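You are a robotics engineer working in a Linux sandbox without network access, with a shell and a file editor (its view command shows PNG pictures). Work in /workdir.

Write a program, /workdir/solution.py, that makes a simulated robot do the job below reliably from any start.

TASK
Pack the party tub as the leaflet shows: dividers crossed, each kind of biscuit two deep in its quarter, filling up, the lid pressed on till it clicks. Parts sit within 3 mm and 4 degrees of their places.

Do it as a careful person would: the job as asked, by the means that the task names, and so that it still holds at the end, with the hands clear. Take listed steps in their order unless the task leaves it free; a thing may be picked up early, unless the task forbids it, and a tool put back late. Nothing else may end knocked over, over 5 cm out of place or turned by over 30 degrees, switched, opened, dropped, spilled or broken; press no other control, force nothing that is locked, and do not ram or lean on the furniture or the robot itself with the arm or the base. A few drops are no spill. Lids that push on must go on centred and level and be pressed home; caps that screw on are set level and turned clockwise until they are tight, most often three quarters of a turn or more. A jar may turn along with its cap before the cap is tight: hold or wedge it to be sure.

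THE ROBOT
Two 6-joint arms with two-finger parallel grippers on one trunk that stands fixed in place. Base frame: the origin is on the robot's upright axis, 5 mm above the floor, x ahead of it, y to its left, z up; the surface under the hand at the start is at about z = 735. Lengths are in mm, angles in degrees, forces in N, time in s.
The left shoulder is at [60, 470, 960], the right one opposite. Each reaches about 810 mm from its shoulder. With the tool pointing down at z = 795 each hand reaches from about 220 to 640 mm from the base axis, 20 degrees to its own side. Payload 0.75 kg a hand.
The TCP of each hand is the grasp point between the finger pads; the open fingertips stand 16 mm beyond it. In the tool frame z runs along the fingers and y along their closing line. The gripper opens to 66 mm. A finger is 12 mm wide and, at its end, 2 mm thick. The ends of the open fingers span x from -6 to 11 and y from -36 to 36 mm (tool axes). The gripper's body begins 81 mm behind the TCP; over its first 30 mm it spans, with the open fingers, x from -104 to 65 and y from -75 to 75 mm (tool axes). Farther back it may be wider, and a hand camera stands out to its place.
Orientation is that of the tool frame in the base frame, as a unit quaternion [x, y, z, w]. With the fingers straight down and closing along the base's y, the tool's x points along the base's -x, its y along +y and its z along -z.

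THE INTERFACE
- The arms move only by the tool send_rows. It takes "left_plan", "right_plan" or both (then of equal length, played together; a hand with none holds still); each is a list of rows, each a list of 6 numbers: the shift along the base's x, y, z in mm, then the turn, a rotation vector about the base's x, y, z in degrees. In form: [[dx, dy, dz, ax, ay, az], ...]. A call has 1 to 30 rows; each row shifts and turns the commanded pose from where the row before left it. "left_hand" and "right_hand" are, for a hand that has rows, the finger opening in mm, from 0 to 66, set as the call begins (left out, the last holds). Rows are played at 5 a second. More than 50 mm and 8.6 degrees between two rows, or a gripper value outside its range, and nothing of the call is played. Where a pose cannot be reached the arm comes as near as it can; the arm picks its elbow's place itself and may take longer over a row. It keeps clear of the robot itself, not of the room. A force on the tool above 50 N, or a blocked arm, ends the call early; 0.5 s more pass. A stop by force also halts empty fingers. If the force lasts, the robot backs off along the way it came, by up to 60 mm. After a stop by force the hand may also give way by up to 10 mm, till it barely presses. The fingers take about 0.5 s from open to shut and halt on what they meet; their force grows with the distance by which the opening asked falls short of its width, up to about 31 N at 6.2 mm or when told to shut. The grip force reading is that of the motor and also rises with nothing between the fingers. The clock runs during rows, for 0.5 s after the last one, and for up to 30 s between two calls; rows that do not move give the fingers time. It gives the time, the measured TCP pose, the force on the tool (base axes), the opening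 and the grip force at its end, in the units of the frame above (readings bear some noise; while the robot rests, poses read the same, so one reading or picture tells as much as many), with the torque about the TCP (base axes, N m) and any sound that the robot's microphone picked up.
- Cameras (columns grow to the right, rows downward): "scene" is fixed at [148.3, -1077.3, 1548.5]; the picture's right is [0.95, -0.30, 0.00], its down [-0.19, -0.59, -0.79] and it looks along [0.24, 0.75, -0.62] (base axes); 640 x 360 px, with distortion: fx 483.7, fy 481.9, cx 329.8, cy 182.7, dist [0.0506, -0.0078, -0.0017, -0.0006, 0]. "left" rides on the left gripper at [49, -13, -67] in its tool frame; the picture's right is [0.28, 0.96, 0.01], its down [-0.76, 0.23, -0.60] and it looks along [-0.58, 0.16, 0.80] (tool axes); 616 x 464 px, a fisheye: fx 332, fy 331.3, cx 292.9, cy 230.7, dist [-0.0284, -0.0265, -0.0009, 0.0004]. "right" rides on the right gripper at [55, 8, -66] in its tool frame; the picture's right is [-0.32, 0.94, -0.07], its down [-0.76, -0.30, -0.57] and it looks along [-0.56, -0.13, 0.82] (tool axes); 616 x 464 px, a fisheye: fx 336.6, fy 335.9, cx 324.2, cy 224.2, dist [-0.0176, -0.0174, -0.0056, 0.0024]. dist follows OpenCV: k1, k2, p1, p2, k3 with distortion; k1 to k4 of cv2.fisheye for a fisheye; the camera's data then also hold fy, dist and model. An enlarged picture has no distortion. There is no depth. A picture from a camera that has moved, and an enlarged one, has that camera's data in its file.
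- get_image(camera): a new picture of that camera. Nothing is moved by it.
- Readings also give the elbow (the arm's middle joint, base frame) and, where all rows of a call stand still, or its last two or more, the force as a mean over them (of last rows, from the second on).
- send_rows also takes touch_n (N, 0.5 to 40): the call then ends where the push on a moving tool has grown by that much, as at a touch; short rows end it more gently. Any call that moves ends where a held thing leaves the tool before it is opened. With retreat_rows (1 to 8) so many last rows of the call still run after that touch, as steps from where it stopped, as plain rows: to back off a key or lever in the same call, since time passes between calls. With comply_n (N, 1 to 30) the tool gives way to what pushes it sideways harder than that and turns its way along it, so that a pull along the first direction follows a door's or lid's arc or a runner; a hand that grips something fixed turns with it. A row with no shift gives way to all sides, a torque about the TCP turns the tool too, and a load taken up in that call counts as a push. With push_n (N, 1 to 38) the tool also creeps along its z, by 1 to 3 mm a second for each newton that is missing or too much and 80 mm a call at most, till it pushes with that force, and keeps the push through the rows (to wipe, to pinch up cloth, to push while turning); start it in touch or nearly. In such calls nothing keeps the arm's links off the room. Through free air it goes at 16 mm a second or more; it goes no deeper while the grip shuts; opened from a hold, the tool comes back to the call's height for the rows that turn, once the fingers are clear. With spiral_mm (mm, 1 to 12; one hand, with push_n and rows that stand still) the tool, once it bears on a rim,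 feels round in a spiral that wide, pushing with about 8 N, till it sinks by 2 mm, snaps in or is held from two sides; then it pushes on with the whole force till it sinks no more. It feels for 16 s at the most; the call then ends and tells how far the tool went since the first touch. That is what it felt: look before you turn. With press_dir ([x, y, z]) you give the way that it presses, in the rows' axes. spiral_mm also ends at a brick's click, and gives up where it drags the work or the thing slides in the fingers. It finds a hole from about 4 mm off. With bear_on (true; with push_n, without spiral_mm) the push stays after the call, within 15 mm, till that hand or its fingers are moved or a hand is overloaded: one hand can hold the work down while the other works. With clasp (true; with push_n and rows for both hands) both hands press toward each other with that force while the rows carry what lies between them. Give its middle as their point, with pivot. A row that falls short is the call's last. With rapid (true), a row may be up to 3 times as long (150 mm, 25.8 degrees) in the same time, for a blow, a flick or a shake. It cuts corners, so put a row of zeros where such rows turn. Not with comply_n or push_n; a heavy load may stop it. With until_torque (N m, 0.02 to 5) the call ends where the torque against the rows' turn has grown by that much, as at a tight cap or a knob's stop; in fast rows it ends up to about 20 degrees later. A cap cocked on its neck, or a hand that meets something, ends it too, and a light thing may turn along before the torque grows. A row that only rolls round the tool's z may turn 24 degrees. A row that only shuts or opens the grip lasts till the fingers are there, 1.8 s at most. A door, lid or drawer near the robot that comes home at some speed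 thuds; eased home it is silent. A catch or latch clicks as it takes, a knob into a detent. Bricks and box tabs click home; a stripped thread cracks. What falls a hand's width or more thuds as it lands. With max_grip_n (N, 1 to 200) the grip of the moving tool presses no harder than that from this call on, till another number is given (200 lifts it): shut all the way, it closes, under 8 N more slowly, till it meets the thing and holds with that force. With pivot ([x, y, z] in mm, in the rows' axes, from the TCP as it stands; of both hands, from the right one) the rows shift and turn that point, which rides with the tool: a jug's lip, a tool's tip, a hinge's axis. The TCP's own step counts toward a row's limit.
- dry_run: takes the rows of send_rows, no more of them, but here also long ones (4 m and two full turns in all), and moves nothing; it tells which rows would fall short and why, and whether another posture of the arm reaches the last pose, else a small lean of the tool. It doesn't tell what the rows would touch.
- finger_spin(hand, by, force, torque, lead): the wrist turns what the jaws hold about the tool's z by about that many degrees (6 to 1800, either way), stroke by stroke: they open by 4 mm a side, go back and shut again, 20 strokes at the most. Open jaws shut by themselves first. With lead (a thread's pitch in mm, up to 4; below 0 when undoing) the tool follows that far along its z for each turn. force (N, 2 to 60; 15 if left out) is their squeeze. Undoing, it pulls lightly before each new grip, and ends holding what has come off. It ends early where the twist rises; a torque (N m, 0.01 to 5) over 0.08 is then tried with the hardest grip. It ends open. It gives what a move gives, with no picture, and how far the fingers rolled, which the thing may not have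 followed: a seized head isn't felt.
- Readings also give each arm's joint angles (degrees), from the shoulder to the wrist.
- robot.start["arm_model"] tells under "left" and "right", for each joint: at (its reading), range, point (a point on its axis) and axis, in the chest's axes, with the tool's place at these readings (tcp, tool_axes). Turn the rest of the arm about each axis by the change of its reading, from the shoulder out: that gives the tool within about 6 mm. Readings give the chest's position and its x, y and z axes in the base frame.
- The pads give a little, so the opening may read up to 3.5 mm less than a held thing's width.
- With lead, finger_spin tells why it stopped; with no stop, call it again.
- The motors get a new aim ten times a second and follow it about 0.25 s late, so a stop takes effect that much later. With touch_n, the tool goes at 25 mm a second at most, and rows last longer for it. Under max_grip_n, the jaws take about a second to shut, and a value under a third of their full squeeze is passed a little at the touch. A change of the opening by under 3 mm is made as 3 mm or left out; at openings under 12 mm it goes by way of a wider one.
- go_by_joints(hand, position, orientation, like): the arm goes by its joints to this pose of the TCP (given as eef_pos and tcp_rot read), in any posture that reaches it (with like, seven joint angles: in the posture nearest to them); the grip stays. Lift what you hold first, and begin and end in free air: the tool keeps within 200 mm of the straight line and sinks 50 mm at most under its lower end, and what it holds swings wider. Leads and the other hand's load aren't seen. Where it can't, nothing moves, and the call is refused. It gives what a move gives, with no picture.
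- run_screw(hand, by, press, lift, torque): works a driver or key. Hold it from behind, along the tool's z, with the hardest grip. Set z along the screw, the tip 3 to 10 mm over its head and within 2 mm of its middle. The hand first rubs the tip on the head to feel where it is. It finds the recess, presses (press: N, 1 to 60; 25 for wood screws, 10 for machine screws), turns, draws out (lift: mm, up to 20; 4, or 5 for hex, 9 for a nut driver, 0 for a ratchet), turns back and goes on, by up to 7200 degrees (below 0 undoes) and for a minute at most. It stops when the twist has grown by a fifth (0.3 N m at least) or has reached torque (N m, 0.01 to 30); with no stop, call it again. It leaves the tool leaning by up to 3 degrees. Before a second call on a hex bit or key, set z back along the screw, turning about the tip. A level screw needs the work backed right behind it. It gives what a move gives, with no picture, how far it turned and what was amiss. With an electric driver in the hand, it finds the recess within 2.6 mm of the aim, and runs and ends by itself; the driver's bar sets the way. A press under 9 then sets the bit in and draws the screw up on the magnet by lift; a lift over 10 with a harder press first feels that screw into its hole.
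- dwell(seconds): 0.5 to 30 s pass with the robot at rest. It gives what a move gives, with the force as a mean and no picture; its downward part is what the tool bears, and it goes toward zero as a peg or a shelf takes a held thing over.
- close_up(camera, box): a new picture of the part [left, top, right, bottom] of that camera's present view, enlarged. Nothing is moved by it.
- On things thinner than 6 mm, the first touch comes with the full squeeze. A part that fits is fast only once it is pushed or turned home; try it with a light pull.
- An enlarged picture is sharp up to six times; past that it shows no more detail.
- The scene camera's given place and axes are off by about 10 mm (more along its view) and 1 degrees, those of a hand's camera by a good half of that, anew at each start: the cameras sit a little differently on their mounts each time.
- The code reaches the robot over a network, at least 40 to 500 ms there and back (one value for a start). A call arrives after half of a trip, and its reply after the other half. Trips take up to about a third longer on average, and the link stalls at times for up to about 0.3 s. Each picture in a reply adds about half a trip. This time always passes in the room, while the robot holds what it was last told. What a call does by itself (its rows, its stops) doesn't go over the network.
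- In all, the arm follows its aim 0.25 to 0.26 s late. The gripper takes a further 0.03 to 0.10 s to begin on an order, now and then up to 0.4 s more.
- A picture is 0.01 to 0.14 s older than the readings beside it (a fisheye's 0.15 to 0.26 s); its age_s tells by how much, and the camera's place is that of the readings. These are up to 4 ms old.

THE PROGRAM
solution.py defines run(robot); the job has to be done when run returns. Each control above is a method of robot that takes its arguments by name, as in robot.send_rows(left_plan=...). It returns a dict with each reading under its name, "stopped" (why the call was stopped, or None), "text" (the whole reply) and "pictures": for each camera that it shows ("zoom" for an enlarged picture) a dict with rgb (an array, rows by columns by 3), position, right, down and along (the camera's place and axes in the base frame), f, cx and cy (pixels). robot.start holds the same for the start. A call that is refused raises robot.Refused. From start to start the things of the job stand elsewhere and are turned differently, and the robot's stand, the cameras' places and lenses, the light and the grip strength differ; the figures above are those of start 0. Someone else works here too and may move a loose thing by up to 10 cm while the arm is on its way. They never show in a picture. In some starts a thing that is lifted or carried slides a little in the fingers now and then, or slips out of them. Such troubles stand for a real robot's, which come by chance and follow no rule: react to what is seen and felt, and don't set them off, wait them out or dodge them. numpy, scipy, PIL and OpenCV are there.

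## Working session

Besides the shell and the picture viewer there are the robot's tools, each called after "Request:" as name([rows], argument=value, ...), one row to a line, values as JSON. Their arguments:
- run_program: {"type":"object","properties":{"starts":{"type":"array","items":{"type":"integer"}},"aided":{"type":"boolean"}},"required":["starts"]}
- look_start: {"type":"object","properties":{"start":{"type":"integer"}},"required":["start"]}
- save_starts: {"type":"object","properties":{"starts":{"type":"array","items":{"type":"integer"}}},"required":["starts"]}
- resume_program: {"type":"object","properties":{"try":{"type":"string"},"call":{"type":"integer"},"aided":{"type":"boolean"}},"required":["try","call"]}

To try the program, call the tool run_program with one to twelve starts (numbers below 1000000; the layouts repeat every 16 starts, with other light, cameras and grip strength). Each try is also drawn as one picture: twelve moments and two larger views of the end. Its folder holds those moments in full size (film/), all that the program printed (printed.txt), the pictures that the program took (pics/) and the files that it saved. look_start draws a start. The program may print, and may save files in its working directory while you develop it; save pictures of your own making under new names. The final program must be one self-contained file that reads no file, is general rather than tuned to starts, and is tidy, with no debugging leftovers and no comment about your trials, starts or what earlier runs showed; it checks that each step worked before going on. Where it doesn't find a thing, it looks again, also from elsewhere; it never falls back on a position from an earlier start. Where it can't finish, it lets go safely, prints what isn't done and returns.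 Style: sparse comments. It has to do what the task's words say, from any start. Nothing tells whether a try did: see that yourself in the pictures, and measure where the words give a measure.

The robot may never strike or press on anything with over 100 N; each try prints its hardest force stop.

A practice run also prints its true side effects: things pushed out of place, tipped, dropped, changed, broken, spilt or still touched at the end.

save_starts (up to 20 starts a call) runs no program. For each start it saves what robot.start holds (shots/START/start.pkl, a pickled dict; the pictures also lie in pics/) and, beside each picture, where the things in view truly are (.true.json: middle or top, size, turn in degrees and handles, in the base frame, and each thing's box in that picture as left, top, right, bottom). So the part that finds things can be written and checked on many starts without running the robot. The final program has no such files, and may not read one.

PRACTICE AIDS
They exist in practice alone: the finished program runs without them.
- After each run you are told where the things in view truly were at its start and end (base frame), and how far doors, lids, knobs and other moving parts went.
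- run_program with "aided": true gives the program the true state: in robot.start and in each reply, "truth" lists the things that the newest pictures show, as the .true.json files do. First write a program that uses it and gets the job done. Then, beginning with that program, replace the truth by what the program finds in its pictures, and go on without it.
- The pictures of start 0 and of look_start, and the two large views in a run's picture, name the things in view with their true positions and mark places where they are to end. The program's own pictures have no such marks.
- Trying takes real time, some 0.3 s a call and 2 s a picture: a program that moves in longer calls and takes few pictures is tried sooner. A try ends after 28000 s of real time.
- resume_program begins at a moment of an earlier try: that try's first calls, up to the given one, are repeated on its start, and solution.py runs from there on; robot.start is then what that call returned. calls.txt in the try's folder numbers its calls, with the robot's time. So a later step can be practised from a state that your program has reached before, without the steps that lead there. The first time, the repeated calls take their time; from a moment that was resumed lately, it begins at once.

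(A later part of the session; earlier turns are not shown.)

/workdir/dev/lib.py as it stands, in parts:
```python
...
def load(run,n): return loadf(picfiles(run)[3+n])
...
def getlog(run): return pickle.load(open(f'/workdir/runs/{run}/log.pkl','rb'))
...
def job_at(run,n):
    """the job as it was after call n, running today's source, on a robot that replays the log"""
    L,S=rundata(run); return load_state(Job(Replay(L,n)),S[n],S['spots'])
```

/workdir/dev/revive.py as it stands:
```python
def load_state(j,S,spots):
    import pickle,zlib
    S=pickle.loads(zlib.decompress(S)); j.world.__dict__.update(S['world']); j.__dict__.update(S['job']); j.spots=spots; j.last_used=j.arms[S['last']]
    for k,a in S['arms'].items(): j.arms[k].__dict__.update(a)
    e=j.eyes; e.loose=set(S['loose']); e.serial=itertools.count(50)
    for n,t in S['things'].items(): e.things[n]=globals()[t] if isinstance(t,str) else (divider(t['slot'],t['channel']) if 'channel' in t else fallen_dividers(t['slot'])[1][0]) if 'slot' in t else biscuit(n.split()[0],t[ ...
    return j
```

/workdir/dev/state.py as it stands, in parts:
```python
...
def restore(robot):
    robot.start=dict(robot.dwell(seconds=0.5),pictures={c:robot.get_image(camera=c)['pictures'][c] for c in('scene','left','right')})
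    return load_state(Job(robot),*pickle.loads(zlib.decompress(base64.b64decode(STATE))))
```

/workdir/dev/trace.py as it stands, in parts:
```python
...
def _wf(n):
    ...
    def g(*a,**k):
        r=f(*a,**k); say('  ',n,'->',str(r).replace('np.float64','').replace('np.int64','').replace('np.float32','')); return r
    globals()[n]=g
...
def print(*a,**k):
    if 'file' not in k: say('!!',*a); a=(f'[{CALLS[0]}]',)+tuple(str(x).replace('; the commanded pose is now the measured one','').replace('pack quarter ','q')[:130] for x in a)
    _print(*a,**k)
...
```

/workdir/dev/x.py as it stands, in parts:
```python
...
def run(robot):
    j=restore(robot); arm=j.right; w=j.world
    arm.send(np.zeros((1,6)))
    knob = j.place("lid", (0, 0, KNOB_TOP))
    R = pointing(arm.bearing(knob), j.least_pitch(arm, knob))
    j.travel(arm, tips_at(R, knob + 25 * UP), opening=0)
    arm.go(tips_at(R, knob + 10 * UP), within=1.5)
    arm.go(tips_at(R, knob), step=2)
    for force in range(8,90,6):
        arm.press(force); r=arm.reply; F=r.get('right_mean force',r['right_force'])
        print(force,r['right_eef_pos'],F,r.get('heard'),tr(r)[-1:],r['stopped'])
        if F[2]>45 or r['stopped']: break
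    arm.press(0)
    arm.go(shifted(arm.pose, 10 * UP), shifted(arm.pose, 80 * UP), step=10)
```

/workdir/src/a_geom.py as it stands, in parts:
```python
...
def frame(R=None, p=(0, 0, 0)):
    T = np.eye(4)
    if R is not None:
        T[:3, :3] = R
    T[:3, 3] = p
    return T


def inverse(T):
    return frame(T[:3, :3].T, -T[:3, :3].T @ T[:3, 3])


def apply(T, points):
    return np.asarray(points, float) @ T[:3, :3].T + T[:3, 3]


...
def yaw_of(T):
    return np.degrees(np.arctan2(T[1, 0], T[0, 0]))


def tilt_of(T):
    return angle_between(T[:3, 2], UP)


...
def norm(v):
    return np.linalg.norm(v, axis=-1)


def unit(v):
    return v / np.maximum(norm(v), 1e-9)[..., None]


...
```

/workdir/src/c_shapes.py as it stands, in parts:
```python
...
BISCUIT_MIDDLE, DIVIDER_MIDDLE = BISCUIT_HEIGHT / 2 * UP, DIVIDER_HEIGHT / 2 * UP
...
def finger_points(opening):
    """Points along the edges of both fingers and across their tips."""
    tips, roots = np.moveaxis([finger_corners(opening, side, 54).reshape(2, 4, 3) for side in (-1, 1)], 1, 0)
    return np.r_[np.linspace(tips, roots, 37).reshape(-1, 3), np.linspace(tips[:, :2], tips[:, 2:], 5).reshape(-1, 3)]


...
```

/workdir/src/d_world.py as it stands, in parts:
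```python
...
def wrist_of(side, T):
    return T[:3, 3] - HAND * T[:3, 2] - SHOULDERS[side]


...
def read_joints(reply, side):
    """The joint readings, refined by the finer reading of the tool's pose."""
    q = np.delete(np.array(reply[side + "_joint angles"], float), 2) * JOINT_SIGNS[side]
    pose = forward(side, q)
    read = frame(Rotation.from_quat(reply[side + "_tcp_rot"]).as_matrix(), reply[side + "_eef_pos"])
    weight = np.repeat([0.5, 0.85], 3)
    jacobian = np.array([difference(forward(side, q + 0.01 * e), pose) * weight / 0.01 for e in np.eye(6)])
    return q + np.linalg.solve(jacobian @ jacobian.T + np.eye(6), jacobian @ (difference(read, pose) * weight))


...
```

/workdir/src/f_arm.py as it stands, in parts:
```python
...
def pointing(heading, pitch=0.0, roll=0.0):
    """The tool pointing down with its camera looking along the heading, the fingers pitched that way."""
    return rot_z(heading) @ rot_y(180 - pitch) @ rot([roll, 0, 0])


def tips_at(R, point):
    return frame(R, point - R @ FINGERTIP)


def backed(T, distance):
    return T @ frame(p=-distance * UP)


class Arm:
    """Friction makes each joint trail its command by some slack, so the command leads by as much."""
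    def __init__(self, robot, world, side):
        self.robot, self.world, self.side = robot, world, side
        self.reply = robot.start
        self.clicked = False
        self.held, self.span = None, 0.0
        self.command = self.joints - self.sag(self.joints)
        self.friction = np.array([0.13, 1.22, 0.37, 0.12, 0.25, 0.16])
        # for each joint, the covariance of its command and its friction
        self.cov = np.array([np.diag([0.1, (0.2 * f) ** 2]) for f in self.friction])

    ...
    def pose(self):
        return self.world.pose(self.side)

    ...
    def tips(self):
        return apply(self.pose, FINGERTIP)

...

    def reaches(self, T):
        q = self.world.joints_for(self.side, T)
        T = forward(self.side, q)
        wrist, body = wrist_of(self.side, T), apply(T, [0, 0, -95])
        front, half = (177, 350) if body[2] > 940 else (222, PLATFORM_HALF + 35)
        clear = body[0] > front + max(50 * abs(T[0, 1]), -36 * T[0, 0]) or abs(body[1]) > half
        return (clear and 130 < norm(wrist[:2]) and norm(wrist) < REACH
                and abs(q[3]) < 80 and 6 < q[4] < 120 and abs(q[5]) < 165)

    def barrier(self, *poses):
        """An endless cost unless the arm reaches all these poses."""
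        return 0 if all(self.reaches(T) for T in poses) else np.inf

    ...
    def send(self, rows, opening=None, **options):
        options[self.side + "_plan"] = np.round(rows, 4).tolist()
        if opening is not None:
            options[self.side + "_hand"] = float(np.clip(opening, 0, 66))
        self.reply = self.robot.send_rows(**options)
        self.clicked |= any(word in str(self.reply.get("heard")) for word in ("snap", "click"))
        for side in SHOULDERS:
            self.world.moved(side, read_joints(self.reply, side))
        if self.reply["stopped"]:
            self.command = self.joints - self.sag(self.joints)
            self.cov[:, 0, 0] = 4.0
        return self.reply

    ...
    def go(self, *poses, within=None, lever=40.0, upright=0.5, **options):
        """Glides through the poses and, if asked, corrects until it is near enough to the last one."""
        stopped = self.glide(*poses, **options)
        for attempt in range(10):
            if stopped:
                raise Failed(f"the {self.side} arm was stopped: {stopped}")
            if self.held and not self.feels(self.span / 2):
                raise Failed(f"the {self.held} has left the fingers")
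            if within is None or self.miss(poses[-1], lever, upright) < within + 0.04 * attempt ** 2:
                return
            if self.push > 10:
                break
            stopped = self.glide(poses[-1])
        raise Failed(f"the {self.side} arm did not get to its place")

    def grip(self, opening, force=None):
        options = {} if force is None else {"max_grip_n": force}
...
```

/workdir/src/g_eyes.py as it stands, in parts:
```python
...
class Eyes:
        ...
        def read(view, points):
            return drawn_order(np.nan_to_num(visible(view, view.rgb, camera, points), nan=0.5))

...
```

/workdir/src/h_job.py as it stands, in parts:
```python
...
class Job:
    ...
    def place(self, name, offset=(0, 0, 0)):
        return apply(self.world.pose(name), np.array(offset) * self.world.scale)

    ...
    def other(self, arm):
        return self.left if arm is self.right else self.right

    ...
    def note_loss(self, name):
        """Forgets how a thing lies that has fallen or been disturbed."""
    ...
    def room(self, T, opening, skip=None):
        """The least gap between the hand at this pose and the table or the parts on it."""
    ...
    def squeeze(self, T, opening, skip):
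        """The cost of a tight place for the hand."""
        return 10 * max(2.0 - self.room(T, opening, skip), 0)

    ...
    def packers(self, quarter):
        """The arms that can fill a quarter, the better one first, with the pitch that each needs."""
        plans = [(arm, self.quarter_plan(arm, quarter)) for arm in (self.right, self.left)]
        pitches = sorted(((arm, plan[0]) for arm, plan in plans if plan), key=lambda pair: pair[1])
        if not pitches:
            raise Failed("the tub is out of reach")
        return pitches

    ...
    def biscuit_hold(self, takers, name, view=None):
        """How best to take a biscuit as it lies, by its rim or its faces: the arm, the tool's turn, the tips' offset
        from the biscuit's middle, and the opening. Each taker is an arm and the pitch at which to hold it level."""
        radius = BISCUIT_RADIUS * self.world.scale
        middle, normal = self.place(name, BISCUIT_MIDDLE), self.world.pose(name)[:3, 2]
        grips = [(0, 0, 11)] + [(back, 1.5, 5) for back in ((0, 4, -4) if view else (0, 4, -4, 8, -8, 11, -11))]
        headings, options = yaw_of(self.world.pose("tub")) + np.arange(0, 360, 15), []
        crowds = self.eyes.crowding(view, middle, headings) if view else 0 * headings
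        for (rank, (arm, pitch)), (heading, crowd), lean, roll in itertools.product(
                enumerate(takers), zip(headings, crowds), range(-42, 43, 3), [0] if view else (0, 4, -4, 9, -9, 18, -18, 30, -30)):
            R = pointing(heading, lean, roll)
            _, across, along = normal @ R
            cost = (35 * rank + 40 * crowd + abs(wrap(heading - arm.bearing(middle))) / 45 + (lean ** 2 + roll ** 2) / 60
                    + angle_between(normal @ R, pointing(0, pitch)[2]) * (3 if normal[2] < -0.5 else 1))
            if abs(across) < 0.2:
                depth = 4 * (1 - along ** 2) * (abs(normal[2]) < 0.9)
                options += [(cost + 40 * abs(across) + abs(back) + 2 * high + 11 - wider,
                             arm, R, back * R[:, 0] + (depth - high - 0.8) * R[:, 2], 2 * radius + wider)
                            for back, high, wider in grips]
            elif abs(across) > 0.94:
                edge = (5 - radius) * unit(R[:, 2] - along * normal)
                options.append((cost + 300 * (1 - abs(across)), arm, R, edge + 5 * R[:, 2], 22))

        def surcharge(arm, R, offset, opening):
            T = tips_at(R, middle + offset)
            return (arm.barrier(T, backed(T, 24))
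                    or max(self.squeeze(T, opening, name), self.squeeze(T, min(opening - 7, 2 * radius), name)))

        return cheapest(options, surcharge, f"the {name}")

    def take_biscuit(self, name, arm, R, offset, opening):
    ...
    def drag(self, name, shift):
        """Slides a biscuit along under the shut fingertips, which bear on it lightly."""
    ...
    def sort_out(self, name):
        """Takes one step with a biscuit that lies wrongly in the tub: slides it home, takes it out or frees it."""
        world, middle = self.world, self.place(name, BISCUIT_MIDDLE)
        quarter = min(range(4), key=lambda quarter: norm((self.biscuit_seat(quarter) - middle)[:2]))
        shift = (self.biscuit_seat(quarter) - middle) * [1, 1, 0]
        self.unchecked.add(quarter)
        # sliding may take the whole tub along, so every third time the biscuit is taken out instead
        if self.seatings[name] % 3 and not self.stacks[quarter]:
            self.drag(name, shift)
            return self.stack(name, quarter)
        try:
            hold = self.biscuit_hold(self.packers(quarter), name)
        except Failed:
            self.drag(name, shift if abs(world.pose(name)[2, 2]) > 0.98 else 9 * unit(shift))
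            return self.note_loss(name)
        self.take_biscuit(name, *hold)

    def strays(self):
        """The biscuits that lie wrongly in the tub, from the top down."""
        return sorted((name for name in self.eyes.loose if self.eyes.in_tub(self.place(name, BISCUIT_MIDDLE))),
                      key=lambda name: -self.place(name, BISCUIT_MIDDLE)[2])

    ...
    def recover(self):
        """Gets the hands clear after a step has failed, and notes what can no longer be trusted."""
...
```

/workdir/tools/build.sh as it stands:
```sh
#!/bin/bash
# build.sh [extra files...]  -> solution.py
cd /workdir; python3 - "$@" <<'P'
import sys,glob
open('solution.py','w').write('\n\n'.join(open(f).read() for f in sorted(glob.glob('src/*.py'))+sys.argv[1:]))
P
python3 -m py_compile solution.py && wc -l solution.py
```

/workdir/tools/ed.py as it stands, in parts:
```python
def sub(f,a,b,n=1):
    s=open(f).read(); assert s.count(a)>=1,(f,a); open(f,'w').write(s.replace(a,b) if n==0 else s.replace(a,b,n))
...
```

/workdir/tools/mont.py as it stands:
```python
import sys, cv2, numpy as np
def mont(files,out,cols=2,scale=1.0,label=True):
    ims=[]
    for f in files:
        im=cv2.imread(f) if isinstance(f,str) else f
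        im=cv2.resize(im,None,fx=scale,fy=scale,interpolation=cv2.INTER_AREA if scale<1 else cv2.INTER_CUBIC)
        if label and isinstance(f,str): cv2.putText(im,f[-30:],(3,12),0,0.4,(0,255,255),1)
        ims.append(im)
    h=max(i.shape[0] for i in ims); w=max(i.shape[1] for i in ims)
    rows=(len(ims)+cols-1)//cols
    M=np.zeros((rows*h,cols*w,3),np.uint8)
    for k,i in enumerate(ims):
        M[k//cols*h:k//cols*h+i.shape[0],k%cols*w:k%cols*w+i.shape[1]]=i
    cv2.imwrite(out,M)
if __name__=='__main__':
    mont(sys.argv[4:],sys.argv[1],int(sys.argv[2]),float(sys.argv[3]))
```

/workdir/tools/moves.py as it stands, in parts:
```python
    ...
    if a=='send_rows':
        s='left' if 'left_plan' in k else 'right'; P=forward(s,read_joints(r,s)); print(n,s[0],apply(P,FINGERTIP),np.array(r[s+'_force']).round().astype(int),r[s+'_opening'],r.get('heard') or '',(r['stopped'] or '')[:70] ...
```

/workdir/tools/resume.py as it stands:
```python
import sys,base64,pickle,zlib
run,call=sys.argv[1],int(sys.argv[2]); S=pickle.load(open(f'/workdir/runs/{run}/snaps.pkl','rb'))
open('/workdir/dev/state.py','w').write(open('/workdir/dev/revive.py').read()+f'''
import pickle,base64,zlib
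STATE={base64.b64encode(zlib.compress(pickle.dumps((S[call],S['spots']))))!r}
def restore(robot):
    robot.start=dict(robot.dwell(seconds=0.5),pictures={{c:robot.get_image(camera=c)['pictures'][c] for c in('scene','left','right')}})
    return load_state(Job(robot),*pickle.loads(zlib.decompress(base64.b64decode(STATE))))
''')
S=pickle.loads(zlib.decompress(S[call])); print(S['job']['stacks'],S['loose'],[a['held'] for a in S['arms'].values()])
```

```bash
cd /workdir && sed -n 1,40p dev/lib.py | grep -n "def " ; cat > dev/q1.py <<'P'
exec(open('/workdir/dev/lib.py').read())
L=getlog('053_start138'); print([l for l in L[475][2]['text'].split('\n') if 'reach' in l or 'short' in l or 'clear' in l], [k for k in L[475][2] if not k.startswith(('left','right'))])
j=job_at('053_start141',415); j=j[0] if isinstance(j,tuple) else j
w=j.world; e=j.eyes; k=w.scale; ty=yaw_of(w.pose('tub'))
for name in j.strays():
    m=j.place(name,BISCUIT_MIDDLE); print(name,apply(inverse(w.pose('tub')),m),tilt_of(w.pose(name)))
    o=[]
    for h,lean,roll,back,wider in itertools.product(range(0,360,15),range(-42,43,6),(0,4,-4),(0,4,-4,8,-8),(3,5)):
        R=pointing(ty+h,lean,roll); T=tips_at(R,m+back*R[:,0]-2.3*R[:,2])
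        r=j.room(T,2*20.65*k+wider,name)
        if r>-3: o.append((round(r,1),h,lean,roll,back,wider,''.join(a.side[0] for a in j.arms.values() if a.reaches(T))))
    o.sort(reverse=True); print(len(o),[x for x in o if x[-1]][:8])
P
time python3 dev/q1.py 2>&1 | sed 's/np.float64//g' | tail
```

```text
6:def picfiles(run): return sorted(glob.glob(f'{run}/pics/*.png'),key=lambda f:(int(f.split('/')[-1].split('_')[0]),f))
7:def loadf(f): p=json.load(open(f[:-3]+'json')); p['rgb']=cv2.imread(f)[...,::-1]; return p
8:def load(run,n): return loadf(picfiles(run)[3+n])
9:def pics(run):
13:def show(v): return np.ascontiguousarray(np.clip(v.rgb[...,::-1]*200,0,255).astype(np.uint8))
14:def dots(im,uv,col,r=1):
18:def drawfit(im,v,f):
20:def logpic(L,n,cam=None):
24:def getlog(run): return pickle.load(open(f'/workdir/runs/{run}/log.pkl','rb'))
26:    def __init__(s,side,o,h=None): s.side,s.opening,s.held=side,o,h
27:def revive(d):
33:def looks(pat='*'):
38:def rundata(run):
["right hand out of reach, approached as far as the arm can: row 1 (row 1: the arm would meet the robot's body; short by 14.0 mm and 1.0 degrees)"] ['stopped', 'text', 'time_s', 'chest position', 'chest axes', 'truth', 'pictures']
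butter biscuit 11 [-21.47  51.78   9.62] 5.969792078751537
501 [((3.1), 180, 6, -4, 4, 5, 'r'), ((3.1), 180, 6, -4, 0, 5, 'r'), ((3.1), 180, 0, -4, 8, 5, 'r'), ((3.1), 180, 0, -4, 4, 5, 'r'), ((3.1), 180, 0, -4, 0, 5, 'r'), ((3.1), 180, -6, -4, 0, 5, 'r'), ((3.1), 0, 6, 4, 0, 5, 'r'), ((3.1), 0, 0, 4, 0, 5, 'r')]
butter biscuit 10 [-51.73  26.17   9.56] 1.117040300934132
554 [((3.1), 270, 0, -4, -4, 5, 'r'), ((3.1), 270, 0, -4, -8, 5, 'r'), ((3.1), 270, -6, -4, -4, 5, 'r'), ((3.1), 90, 12, 4, 4, 5, 'r'), ((3.1), 90, 6, 4, 8, 5, 'r'), ((3.1), 90, 6, 4, 4, 5, 'r'), ((3.1), 90, 0, 4, 8, 5, 'r'), ((3.1), 90, 0, 4, 4, 5, 'r')]
real	0m7.158s
user	0m7.112s
sys	0m0.143s
```

```bash
cd /workdir
cat > dev/q2.py <<'P'
exec(open('/workdir/dev/lib.py').read())
import glob,re
rows=[]
for d in sorted(glob.glob('/workdir/runs/0[345]*')):
    try: L=pickle.load(open(d+'/log.pkl','rb'))
    except Exception: continue
    last=-9
    for n,(f,k,r) in enumerate(L):
        if f!='send_rows': continue
        s='left' if 'left_plan' in k else 'right'
        if abs(np.array(k[s+'_plan'])).max()==0: continue
        T=frame(Rotation.from_quat(r[s+'_tcp_rot']).as_matrix(),r[s+'_eef_pos'])
        m=[l for l in r['text'].split('\n') if 'out of reach' in l]
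        rows.append((d[-12:],n,s,T,m[0] if m else '',len(k[s+'_plan'])))
pickle.dump(rows,open('/workdir/data/reach.pkl','wb'))
last=None
for d,n,s,T,m,c in rows:
    if m and d[:3]>='035':
        if last!=(d,n-1): print(d,n,s[0],T[:3,3].round(),apply(T,[0,0,-200]).round(),T[0,:2].round(1),c,re.sub(r'.*can: ','',m)[:24],re.findall(r'row \d+: ([^;]*);',m)[-1][-22:],re.findall(r'short by ([\d.]*)',m)[-1])
        last=(d,n)
P
python3 dev/q2.py | tail -32
```

```text
053_start138 474 r [298.00 -18.00 827.00] [ 193.00   50.00  983.00] [ 0.70 -0.50] 15 row 12 (row 12: the arm   meet the robot's body 6.0
053_start138 486 r [299.00 -18.00 828.00] [ 192.00   48.00  984.00] [ 0.70 -0.50] 6 row 2 (row 2: the arm wo  meet the robot's body 8.0
```

```bash
cd /workdir && cat > dev/q3.py <<'P'
exec(open('/workdir/dev/lib.py').read())
rows=pickle.load(open('/workdir/data/reach.pkl','rb')); o=[]
for d,n,s,T,m,c in rows:
    w=apply(T,[0,0,-200])
    if abs(w[1])<350 and not m: o.append((round(w[0]-177-max(50*abs(T[0,1]),-36*T[0,0])),d,n,w.round().tolist(),T[:3,3].round().tolist()))
o.sort(); print(len(o),sum(x[0]<0 for x in o)); seen=set()
for x in o[:400]:
    if x[1] not in seen and len(seen)<8: seen.add(x[1]); print(x)
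P
python3 dev/q3.py
```

```text
16254 129
(-33, '053_start136', 55, [176.0, 37.0, 1129.0], [238.0, -22.0, 949.0])
(-32, '045_start109', 90, [184.0, 117.0, 1116.0], [247.0, 48.0, 939.0])
(-30, '046_start115', 77, [175.0, 79.0, 1135.0], [241.0, 39.0, 950.0])
(-29, '/039_start83', 49, [176.0, 89.0, 1128.0], [242.0, 48.0, 944.0])
(-29, '049_start120', 57, [180.0, 36.0, 1121.0], [242.0, -25.0, 940.0])
(-27, '044_start100', 51, [193.0, 247.0, 1119.0], [243.0, 178.0, 939.0])
(-26, '/041_start88', 49, [183.0, 23.0, 1112.0], [244.0, -35.0, 930.0])
(-26, '049_start125', 53, [184.0, 37.0, 1184.0], [235.0, 0.0, 995.0])
```

```bash
cd /workdir && python3 - <<'P'
exec(open('tools/ed.py').read())
sub('src/f_arm.py','''            if self.push > 10:
                break
''','''            if self.push > 10:
                break
            if attempt > 1 and "out of reach" in self.reply["text"]:
                self.barred_wrists.append(wrist_of(self.side, poses[-1]))
                break
''')
sub('src/f_arm.py','''        self.held, self.span = None, 0.0
''','''        self.held, self.span = None, 0.0
        self.barred_wrists = []
''')
sub('src/f_arm.py','''    def reaches(self, T):
''','''    def reaches(self, T):
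        if any(norm(wrist_of(self.side, T) - barred) < 35 for barred in self.barred_wrists):
            return False
''')
sub('src/h_job.py','''            return (arm.barrier(T, backed(T, 24))
                    or max(self.squeeze(T, opening, name), self.squeeze(T, min(opening - 7, 2 * radius), name)))
''','''            shut = min(opening - 7, 2 * radius)
            # the narrowest width shows up a wall between the fingers
            return arm.barrier(T, backed(T, 24)) or max(self.squeeze(T, width, name) for width in (opening, shut, shut - 7))
''')
P
cat > dev/q1.py <<'P'
exec(open('/workdir/dev/lib.py').read())
import time
for n in (415,444):
    j=job_at('053_start141',n); j=j[0] if isinstance(j,tuple) else j
    w=j.world; e=j.eyes; k=w.scale; ty=yaw_of(w.pose('tub'))
    for name in j.strays():
        m=j.place(name,BISCUIT_MIDDLE); print(name,apply(inverse(w.pose('tub')),m),tilt_of(w.pose(name)))
        t=time.time()
        try:
            a,R,off,op=j.biscuit_hold(j.packers(0),name); print('  hold',a.side,'y',R[:,1],'z',R[:,2],off@R,op,j.room(tips_at(R,m+off),op,name))
        except Failed as x: print('  ',x)
        print('  t %.0f'%(time.time()-t))
        o=[]
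        for h,lean,roll,back,wider in itertools.product(range(0,360,15),range(-42,43,6),(0,4,-4),(0,4,-4,8,-8),(3,5)):
            R=pointing(ty+h,lean,roll); T=tips_at(R,m+back*R[:,0]-2.3*R[:,2])
            r=j.room(T,2*20.65*k+wider,name)
            if r>-3 and j.room(T,2*20.65*k-7,name)>-5: o.append((round(float(r),1),h,lean,roll,back,wider,''.join(a.side[0] for a in j.arms.values() if a.reaches(T))))
        o.sort(reverse=True); print('  ',len(o),[x for x in o if x[-1]][:4])
P
python3 dev/q1.py
```

```text
butter biscuit 11 [-21.47  51.78   9.62] 5.969792078751537
   the butter biscuit 11 is out of reach
  t 15
   1 [(-3.0, 315, 12, -4, 8, 3, 'r')]
butter biscuit 10 [-51.73  26.17   9.56] 1.117040300934132
   the butter biscuit 10 is out of reach
  t 18
   1 [(-0.7, 315, 6, -4, 8, 3, 'r')]
butter biscuit 13 [-52.64  20.77   8.99] 2.336832824941655
  hold right y [-1.00 -0.02  0.00] z [-0.00  0.00 -1.00] [-0.00 -0.00 -0.80] 49.17899665376236 1.3206233308123139
  t 3
   56 [(3.9, 90, 0, 0, 4, 5, 'r'), (3.8, 90, -6, 0, 4, 5, 'r'), (3.7, 90, -6, 0, 8, 5, 'r'), (3.6, 270, 6, 0, -4, 5, 'r')]
butter biscuit 12 [-23.48  47.52   8.41] 1.9553134361078228
   the butter biscuit 12 is out of reach
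  t 16
   0 []
```

```bash
cd /workdir && python3 - <<'P'
exec(open('tools/ed.py').read())
sub('src/h_job.py','''            shut = min(opening - 7, 2 * radius)
            # the narrowest width shows up a wall between the fingers
            return arm.barrier(T, backed(T, 24)) or max(self.squeeze(T, width, name) for width in (opening, shut, shut - 7))
''','''            return (arm.barrier(T, backed(T, 24))
                    or max(self.squeeze(T, opening, name), self.squeeze(T, min(opening - 7, 2 * radius), name)))
''')
sub('src/c_shapes.py','''    """Points along the edges of both fingers and across their tips."""''','''    """Points along the edges of both fingers, across their tips, and from one tip to the other."""''')
sub('src/c_shapes.py','''np.linspace(tips[:, :2], tips[:, 2:], 5).reshape(-1, 3)]''','''np.linspace(tips[:, :2], tips[:, 2:], 5).reshape(-1, 3),
                 np.linspace(*tips.mean(1), 50)]''')
sub('src/h_job.py','''        grips = [(0, 0, 11)] + [(back, 1.5, 5) for back in ((0, 4, -4) if view else (0, 4, -4, 8, -8, 11, -11))]
''','''        grips = [(0, 0, 11)] + [(back, 1.5, 5 if abs(back) < 10 else 2.3)
                                for back in ((0, 4, -4) if view else (0, 4, -4, 8, -8, 10.5, -10.5, 13, -13))]
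''')
sub('src/h_job.py','''        try:
            hold = self.biscuit_hold(self.packers(quarter), name)
        except Failed:
            self.drag(name, shift if abs(world.pose(name)[2, 2]) > 0.98 else 9 * unit(shift))
            return self.note_loss(name)
        self.take_biscuit(name, *hold)
''','''        for other in [other for other in self.strays() if self.place(other, BISCUIT_MIDDLE)[2] > middle[2] - 4]:
            try:
                hold = self.biscuit_hold(self.packers(quarter), other)
            except Failed:
                continue
            return self.take_biscuit(other, *hold)
        self.drag(name, shift if abs(world.pose(name)[2, 2]) > 0.98 else 9 * unit(shift))
        self.note_loss(name)
''')
s=open('dev/q1.py').read(); open('dev/q1.py','w').write(s[:s.index('        o=[]')].replace('(415,444)','(415,444,470)'))
P
python3 dev/q1.py
```

```text
butter biscuit 11 [-21.47  51.78   9.62] 5.969792078751537
  hold right y [-0.73  0.68  0.07] z [ 0.13  0.24 -0.96] [13.00  0.00 -2.30] 40.48972101076282 0.0005619792163171766
  t 10
butter biscuit 10 [-51.73  26.17   9.56] 1.117040300934132
  hold right y [-0.52  0.85  0.00] z [ 0.00  0.00 -1.00] [-13.00   0.00  -2.30] 40.48972101076282 -0.5479949797725008
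  t 9
butter biscuit 13 [-52.64  20.77   8.99] 2.336832824941655
   the butter biscuit 13 is out of reach
  t 17
butter biscuit 12 [-23.48  47.52   8.41] 1.9553134361078228
  hold right y [-0.73  0.68  0.07] z [ 0.06  0.16 -0.99] [13.00 -0.00 -2.30] 40.47899665376236 -0.5017682663534967
  t 12
butter biscuit 15 [-52.74  21.03   9.28] 4.595529302674318
  hold right y [-0.71  0.70  0.07] z [-0.16 -0.06 -0.99] [-13.00  -0.00  -2.30] 40.467710677948276 -0.39995853789789093
  t 13
butter biscuit 14 [-23.97  47.32   9.16] 3.1735650141423797
  hold right y [-0.73  0.68  0.07] z [ 0.06  0.16 -0.99] [13.00 -0.00 -2.30] 40.467710677948276 0.3628678560368612
  t 10
```

```bash
cd /workdir && cat > dev/goon.py <<'P'
def run(robot):
    job=restore(robot)
    for step in (job.pack_biscuits,job.close_tub,job.withdraw):
        for count in range(5):
            try:
                if count: job.recover()
                step(); break
            except (Failed,robot.Refused) as e: print(step.__name__,e)
        else: return
P
python3 tools/resume.py 053_start141 415; tools/build.sh dev/state.py dev/goon.py dev/trace.py
```

```text
[[], ['strawberry biscuit 8'], ['chocolate biscuit 9'], ['pandan biscuit 4']] {'chocolate biscuit 7', 'strawberry biscuit 3', 'pandan biscuit 5', 'butter biscuit 11', 'butter biscuit 10'} [None, None]
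2647 solution.py
```

Request:
resume_program(try="053_start141", call=415, aided=true)

```text
start 141: the program ran to its end; ended at 1295 s after 434 calls; force stops 0; side effects: biscuit chocolate was dropped, not set down; picture: runs/054_start141/film.png
truly, at the start (base frame, mm): party tub middle [443.0, -149.0, 758.0], turned -88.0 degrees; tub divider middle [541.0, -462.0, 760.0], turned 157.0 degrees; tub divider middle [513.0, -490.0, 760.0], turned 156.0 degrees; pandan biscuit middle [468.0, 17.0, 746.0], turned -148.0 degrees; pandan biscuit middle [543.0, 207.0, 746.0], turned -123.0 degrees; chocolate biscuit middle [555.0, 148.0, 746.0], turned -120.0 degrees; chocolate biscuit middle [550.0, 80.0, 746.0], turned 59.0 degrees; strawberry biscuit middle [523.0, 21.0, 746.0], turned 37.0 degrees; strawberry biscuit middle [464.0, 213.0, 746.0], turned -19.0 degrees; butter biscuit middle [473.0, 140.0, 746.0], turned 39.0 degrees; butter biscuit middle [455.0, 89.0, 746.0], turned 64.0 degrees; tub lid middle [531.0, -323.0, 759.0], turned 4.0 degrees; biscuit tray middle [509.0, 111.0, 741.0], turned -96.0 degrees; lower bearing block middle [585.0, 321.0, 745.0], turned -87.0 degrees
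truly, at the end (base frame, mm): party tub middle [444.0, -150.0, 758.0], turned -87.0 degrees; tub divider middle [444.0, -150.0, 756.0], turned -87.0 degrees; tub divider middle [444.0, -150.0, 756.0], turned -177.0 degrees; pandan biscuit middle [478.0, -111.0, 746.0], turned 169.0 degrees; pandan biscuit middle [478.0, -111.0, 757.0], turned 163.0 degrees; chocolate biscuit middle [483.0, -184.0, 757.0], turned 166.0 degrees; chocolate biscuit middle [482.0, -183.0, 746.0], turned 6.0 degrees; strawberry biscuit middle [408.0, -186.0, 746.0], turned -66.0 degrees; strawberry biscuit middle [410.0, -187.0, 757.0], turned -92.0 degrees; butter biscuit middle [406.0, -115.0, 757.0], turned -44.0 degrees; butter biscuit middle [405.0, -115.0, 746.0], turned -74.0 degrees; tub lid middle [444.0, -150.0, 788.0], turned 3.0 degrees; lid board middle [566.0, -403.0, 746.0], turned -113.0 degrees; lower bearing block middle [574.0, 398.0, 745.0], turned -80.0 degrees; lower bearing block middle [585.0, 321.0, 745.0], turned -87.0 degrees; middle bearing block middle [660.0, 393.0, 757.0], turned -118.0 degrees
[49] g the fingers missed the butter biscuit 11
```

```bash
cd /workdir; grep "close_on\|STRAY\|== drag\|== set_down\|!!" runs/054_start141/trace.txt | head -14 | sed 's/ biscuit//' | cut -c1-150; python3 tools/resume.py 053_start138 473; tools/build.sh dev/state.py dev/goon.py dev/trace.py
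```

```text
[42]    close_on butter 11 tips in thing [ 8.9 -8.2  4.8] pitch 16 depth 0.1 F 0.0
[49] !! g the fingers missed the butter 11
[58]    STRAY butt at [-23.2  53.6  15.8] [-51.4  27.2   9.6] t7 [-22.9  52.3   8.6] t2 | true [-22.3  52.2  10.0] t0 [-50.7  26.7  10.0] t0
[85]    close_on butter 50 tips in thing [6.0 7.6 5.6] pitch 11 depth 1.6 F 2.7
[86] == set_down right
[93] == drag butter 51
[112]    STRAY butt at [-37.0  35.5  15.8] [-36.9  36.5   8.7] t3 | true [-37.2  36.0  10.0] t0 [ -38.0 -151.2    6.0] t0
[125]    close_on butter 52 tips in thing [-0.2 -0.3  7.3] pitch 5 depth 0.1 F 1.3
[128] == set_down right
[148]    close_on strawberry 8 tips in thing [-1.0 -1.0  6.9] pitch 0 depth 0.7 F 1.1
[163] == drag strawberry 8
[195]    close_on butter 50 tips in thing [ 1.1 -0.4  5.8] pitch 0 depth 0.7 F 2.5
[223]    close_on butter 52 tips in thing [ 0.0 -1.0  4.7] pitch 0 depth 0.4 F 3.5
[251]    close_on strawberry 3 tips in thing [0.0 0.4 4.2] pitch 3 depth 0.4 F 0.3
[['butter biscuit 2', 'butter biscuit 1'], ['strawberry biscuit 6', 'strawberry biscuit 4'], [], ['chocolate biscuit 5']] {'chocolate biscuit 7', 'pandan biscuit 11'} [None, 'pandan biscuit 10']
2647 solution.py
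```

Request:
resume_program(try="053_start138", call=473, aided=true)

```text
start 138: the program ran to its end; ended at 1244 s after 201 calls; force stops 0; side effects: none; picture: runs/055_start138/film.png
truly, at the start (base frame, mm): party tub middle [405.0, -177.0, 767.0], turned -68.0 degrees; tub divider middle [460.0, -527.0, 768.0], turned -173.0 degrees; tub divider middle [467.0, -584.0, 768.0], turned 165.0 degrees; chocolate biscuit middle [280.0, 111.0, 753.0], turned -124.0 degrees; chocolate biscuit middle [374.0, -3.0, 753.0], turned -167.0 degrees; pandan biscuit middle [266.0, 195.0, 753.0], turned -110.0 degrees; pandan biscuit middle [311.0, -30.0, 753.0], turned -75.0 degrees; strawberry biscuit middle [354.0, 109.0, 753.0], turned 92.0 degrees; strawberry biscuit middle [300.0, 41.0, 753.0], turned 76.0 degrees; butter biscuit middle [346.0, 188.0, 753.0], turned -106.0 degrees; butter biscuit middle [365.0, 51.0, 753.0], turned -74.0 degrees; tub lid middle [426.0, -407.0, 767.0], turned -80.0 degrees; biscuit tray middle [318.0, 83.0, 748.0], turned -82.0 degrees; lower bearing block middle [433.0, 232.0, 751.0], turned -122.0 degrees; middle bearing block middle [518.0, 249.0, 763.0], turned -80.0 degrees; middle bearing block middle [507.0, 315.0, 763.0], turned -39.0 degrees
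truly, at the end (base frame, mm): 
[7] g the right arm did not get to its place
[11] g the right arm did not get to its place
[148] g the right arm was stopped: stopped in row 5 (right hand): the held thing left the tool
```

```bash
cd /workdir && python3 tools/score.py 055; python3 tools/score.py 054; python3 tools/score.py 053; grep "close_on\|STRAY\|== drag\|== set_down\|!!\|snap" runs/055_start138/trace.txt | sed 's/ biscuit//' | cut -c1-150; grep -h "close_on" runs/05[03]*/trace.txt | grep biscuit | awk '{print $NF}' | sort -n | awk '{a[NR]=$1} END{print NR, a[1],a[int(NR*.05)],a[int(NR*.25)],a[int(NR*.5)],a[int(NR*.95)],a[NR]}'
```

```text
start138 11 ccppbbss worst BL0 2.3 ang 1 2.3 1.4 0.5 1.3 0.5 0.5 1.9 0.6 1.0 1.0 0.0 snap
start141 11 ppccbbss worst FR0 2.8 ang 0 0.9 0.9 1.5 0.9 0.9 0.6 2.8 1.4 0.0 0.0 0.0 snap
start136 11 ppccbbss worst BL1 2.6 ang 0 1.2 2.6 1.9 1.2 1.9 1.2 1.7 1.2 0.0 1.0 1.0 snap
start137 9 pccbbss worst BR0 2.2 ang 0 1.2 2.2 1.2 2.1 2.1 1.0 0.6 1.0 0.0 snap
start138 8 cpbbss worst BR0 5.8 ang 0 2.3 5.8 0.6 1.3 1.3 1.6 0.0 1.0 
start139 11 ccppbbss worst FR0 2.6 ang 0 1.0 1.0 1.5 1.3 1.3 2.5 2.6 0.5 0.0 0.0 0.0 snap
start140 11 ccppbbss worst BL0 1.9 ang 0 1.9 1.3 1.9 1.1 1.4 1.0 1.6 1.1 1.4 1.4 0.0 snap
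start141 6 pcbs worst FL0 13.9 ang 1 1.2 2.8 13.9 4.1 1.0 1.4 
[4] == set_down right
[7] !! g the right arm did not get to its place
[8] == set_down right
[11] !! g the right arm did not get to its place
[11] == set_down right
[30]    STRAY pand at [ 12.5 196.7  16.3] [  9.1 195.9   9.0] t9 | true [  8.7 195.0  11.0] t0 [ 46.5 -42.5  11.0] t0
[60]    close_on pandan 11 tips in thing [-11.0  -0.3   7.1] pitch 5 depth 1.5 F 1.1
[95]    close_on pandan 50 tips in thing [0.6 0.3 4.3] pitch 6 depth -0.2 F 2.2
[123]    close_on chocolate 7 tips in thing [-0.8 -0.6  6.4] pitch 12 depth 0.4 F 1.4
[145]    close_on lid tips in thing [-0.0 -0.7 17.1] pitch 0 depth 16.8 F 26.2
[148] !! g the right arm was stopped: stopped in row 5 (right hand): the held thing left the tool; the commanded pose is now the measured one
[155]    close_on lid tips in thing [-1.3  0.2 15.8] pitch 15 depth 16.8 F 26.7
[176]    close_on lid tips in thing [-0.7  0.7 15.4] pitch 1 depth 16.8 F 26.5
[198] SOUND heard snap
173 0.0 0.5 1.2 1.7 3.2 7.1
```

```bash
cd /workdir && ls && cp -r src src_055 && cat tools/build.sh && wc -l src/*.py
```

```text
__pycache__
data
dev
pics
runs
shots
solution.py
src
src_021
src_024pre
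src_028
src_035post
src_041
src_049
start0
tools
view
#!/bin/bash
# build.sh [extra files...]  -> solution.py
cd /workdir; python3 - "$@" <<'P'
import sys,glob
open('solution.py','w').write('\n\n'.join(open(f).read() for f in sorted(glob.glob('src/*.py'))+sys.argv[1:]))
P
python3 -m py_compile solution.py && wc -l solution.py
    99 src/a_geom.py
   185 src/b_view.py
   129 src/c_shapes.py
   145 src/d_world.py
   227 src/e_search.py
   216 src/f_arm.py
   390 src/g_eyes.py
  1049 src/h_job.py
  2440 total
```

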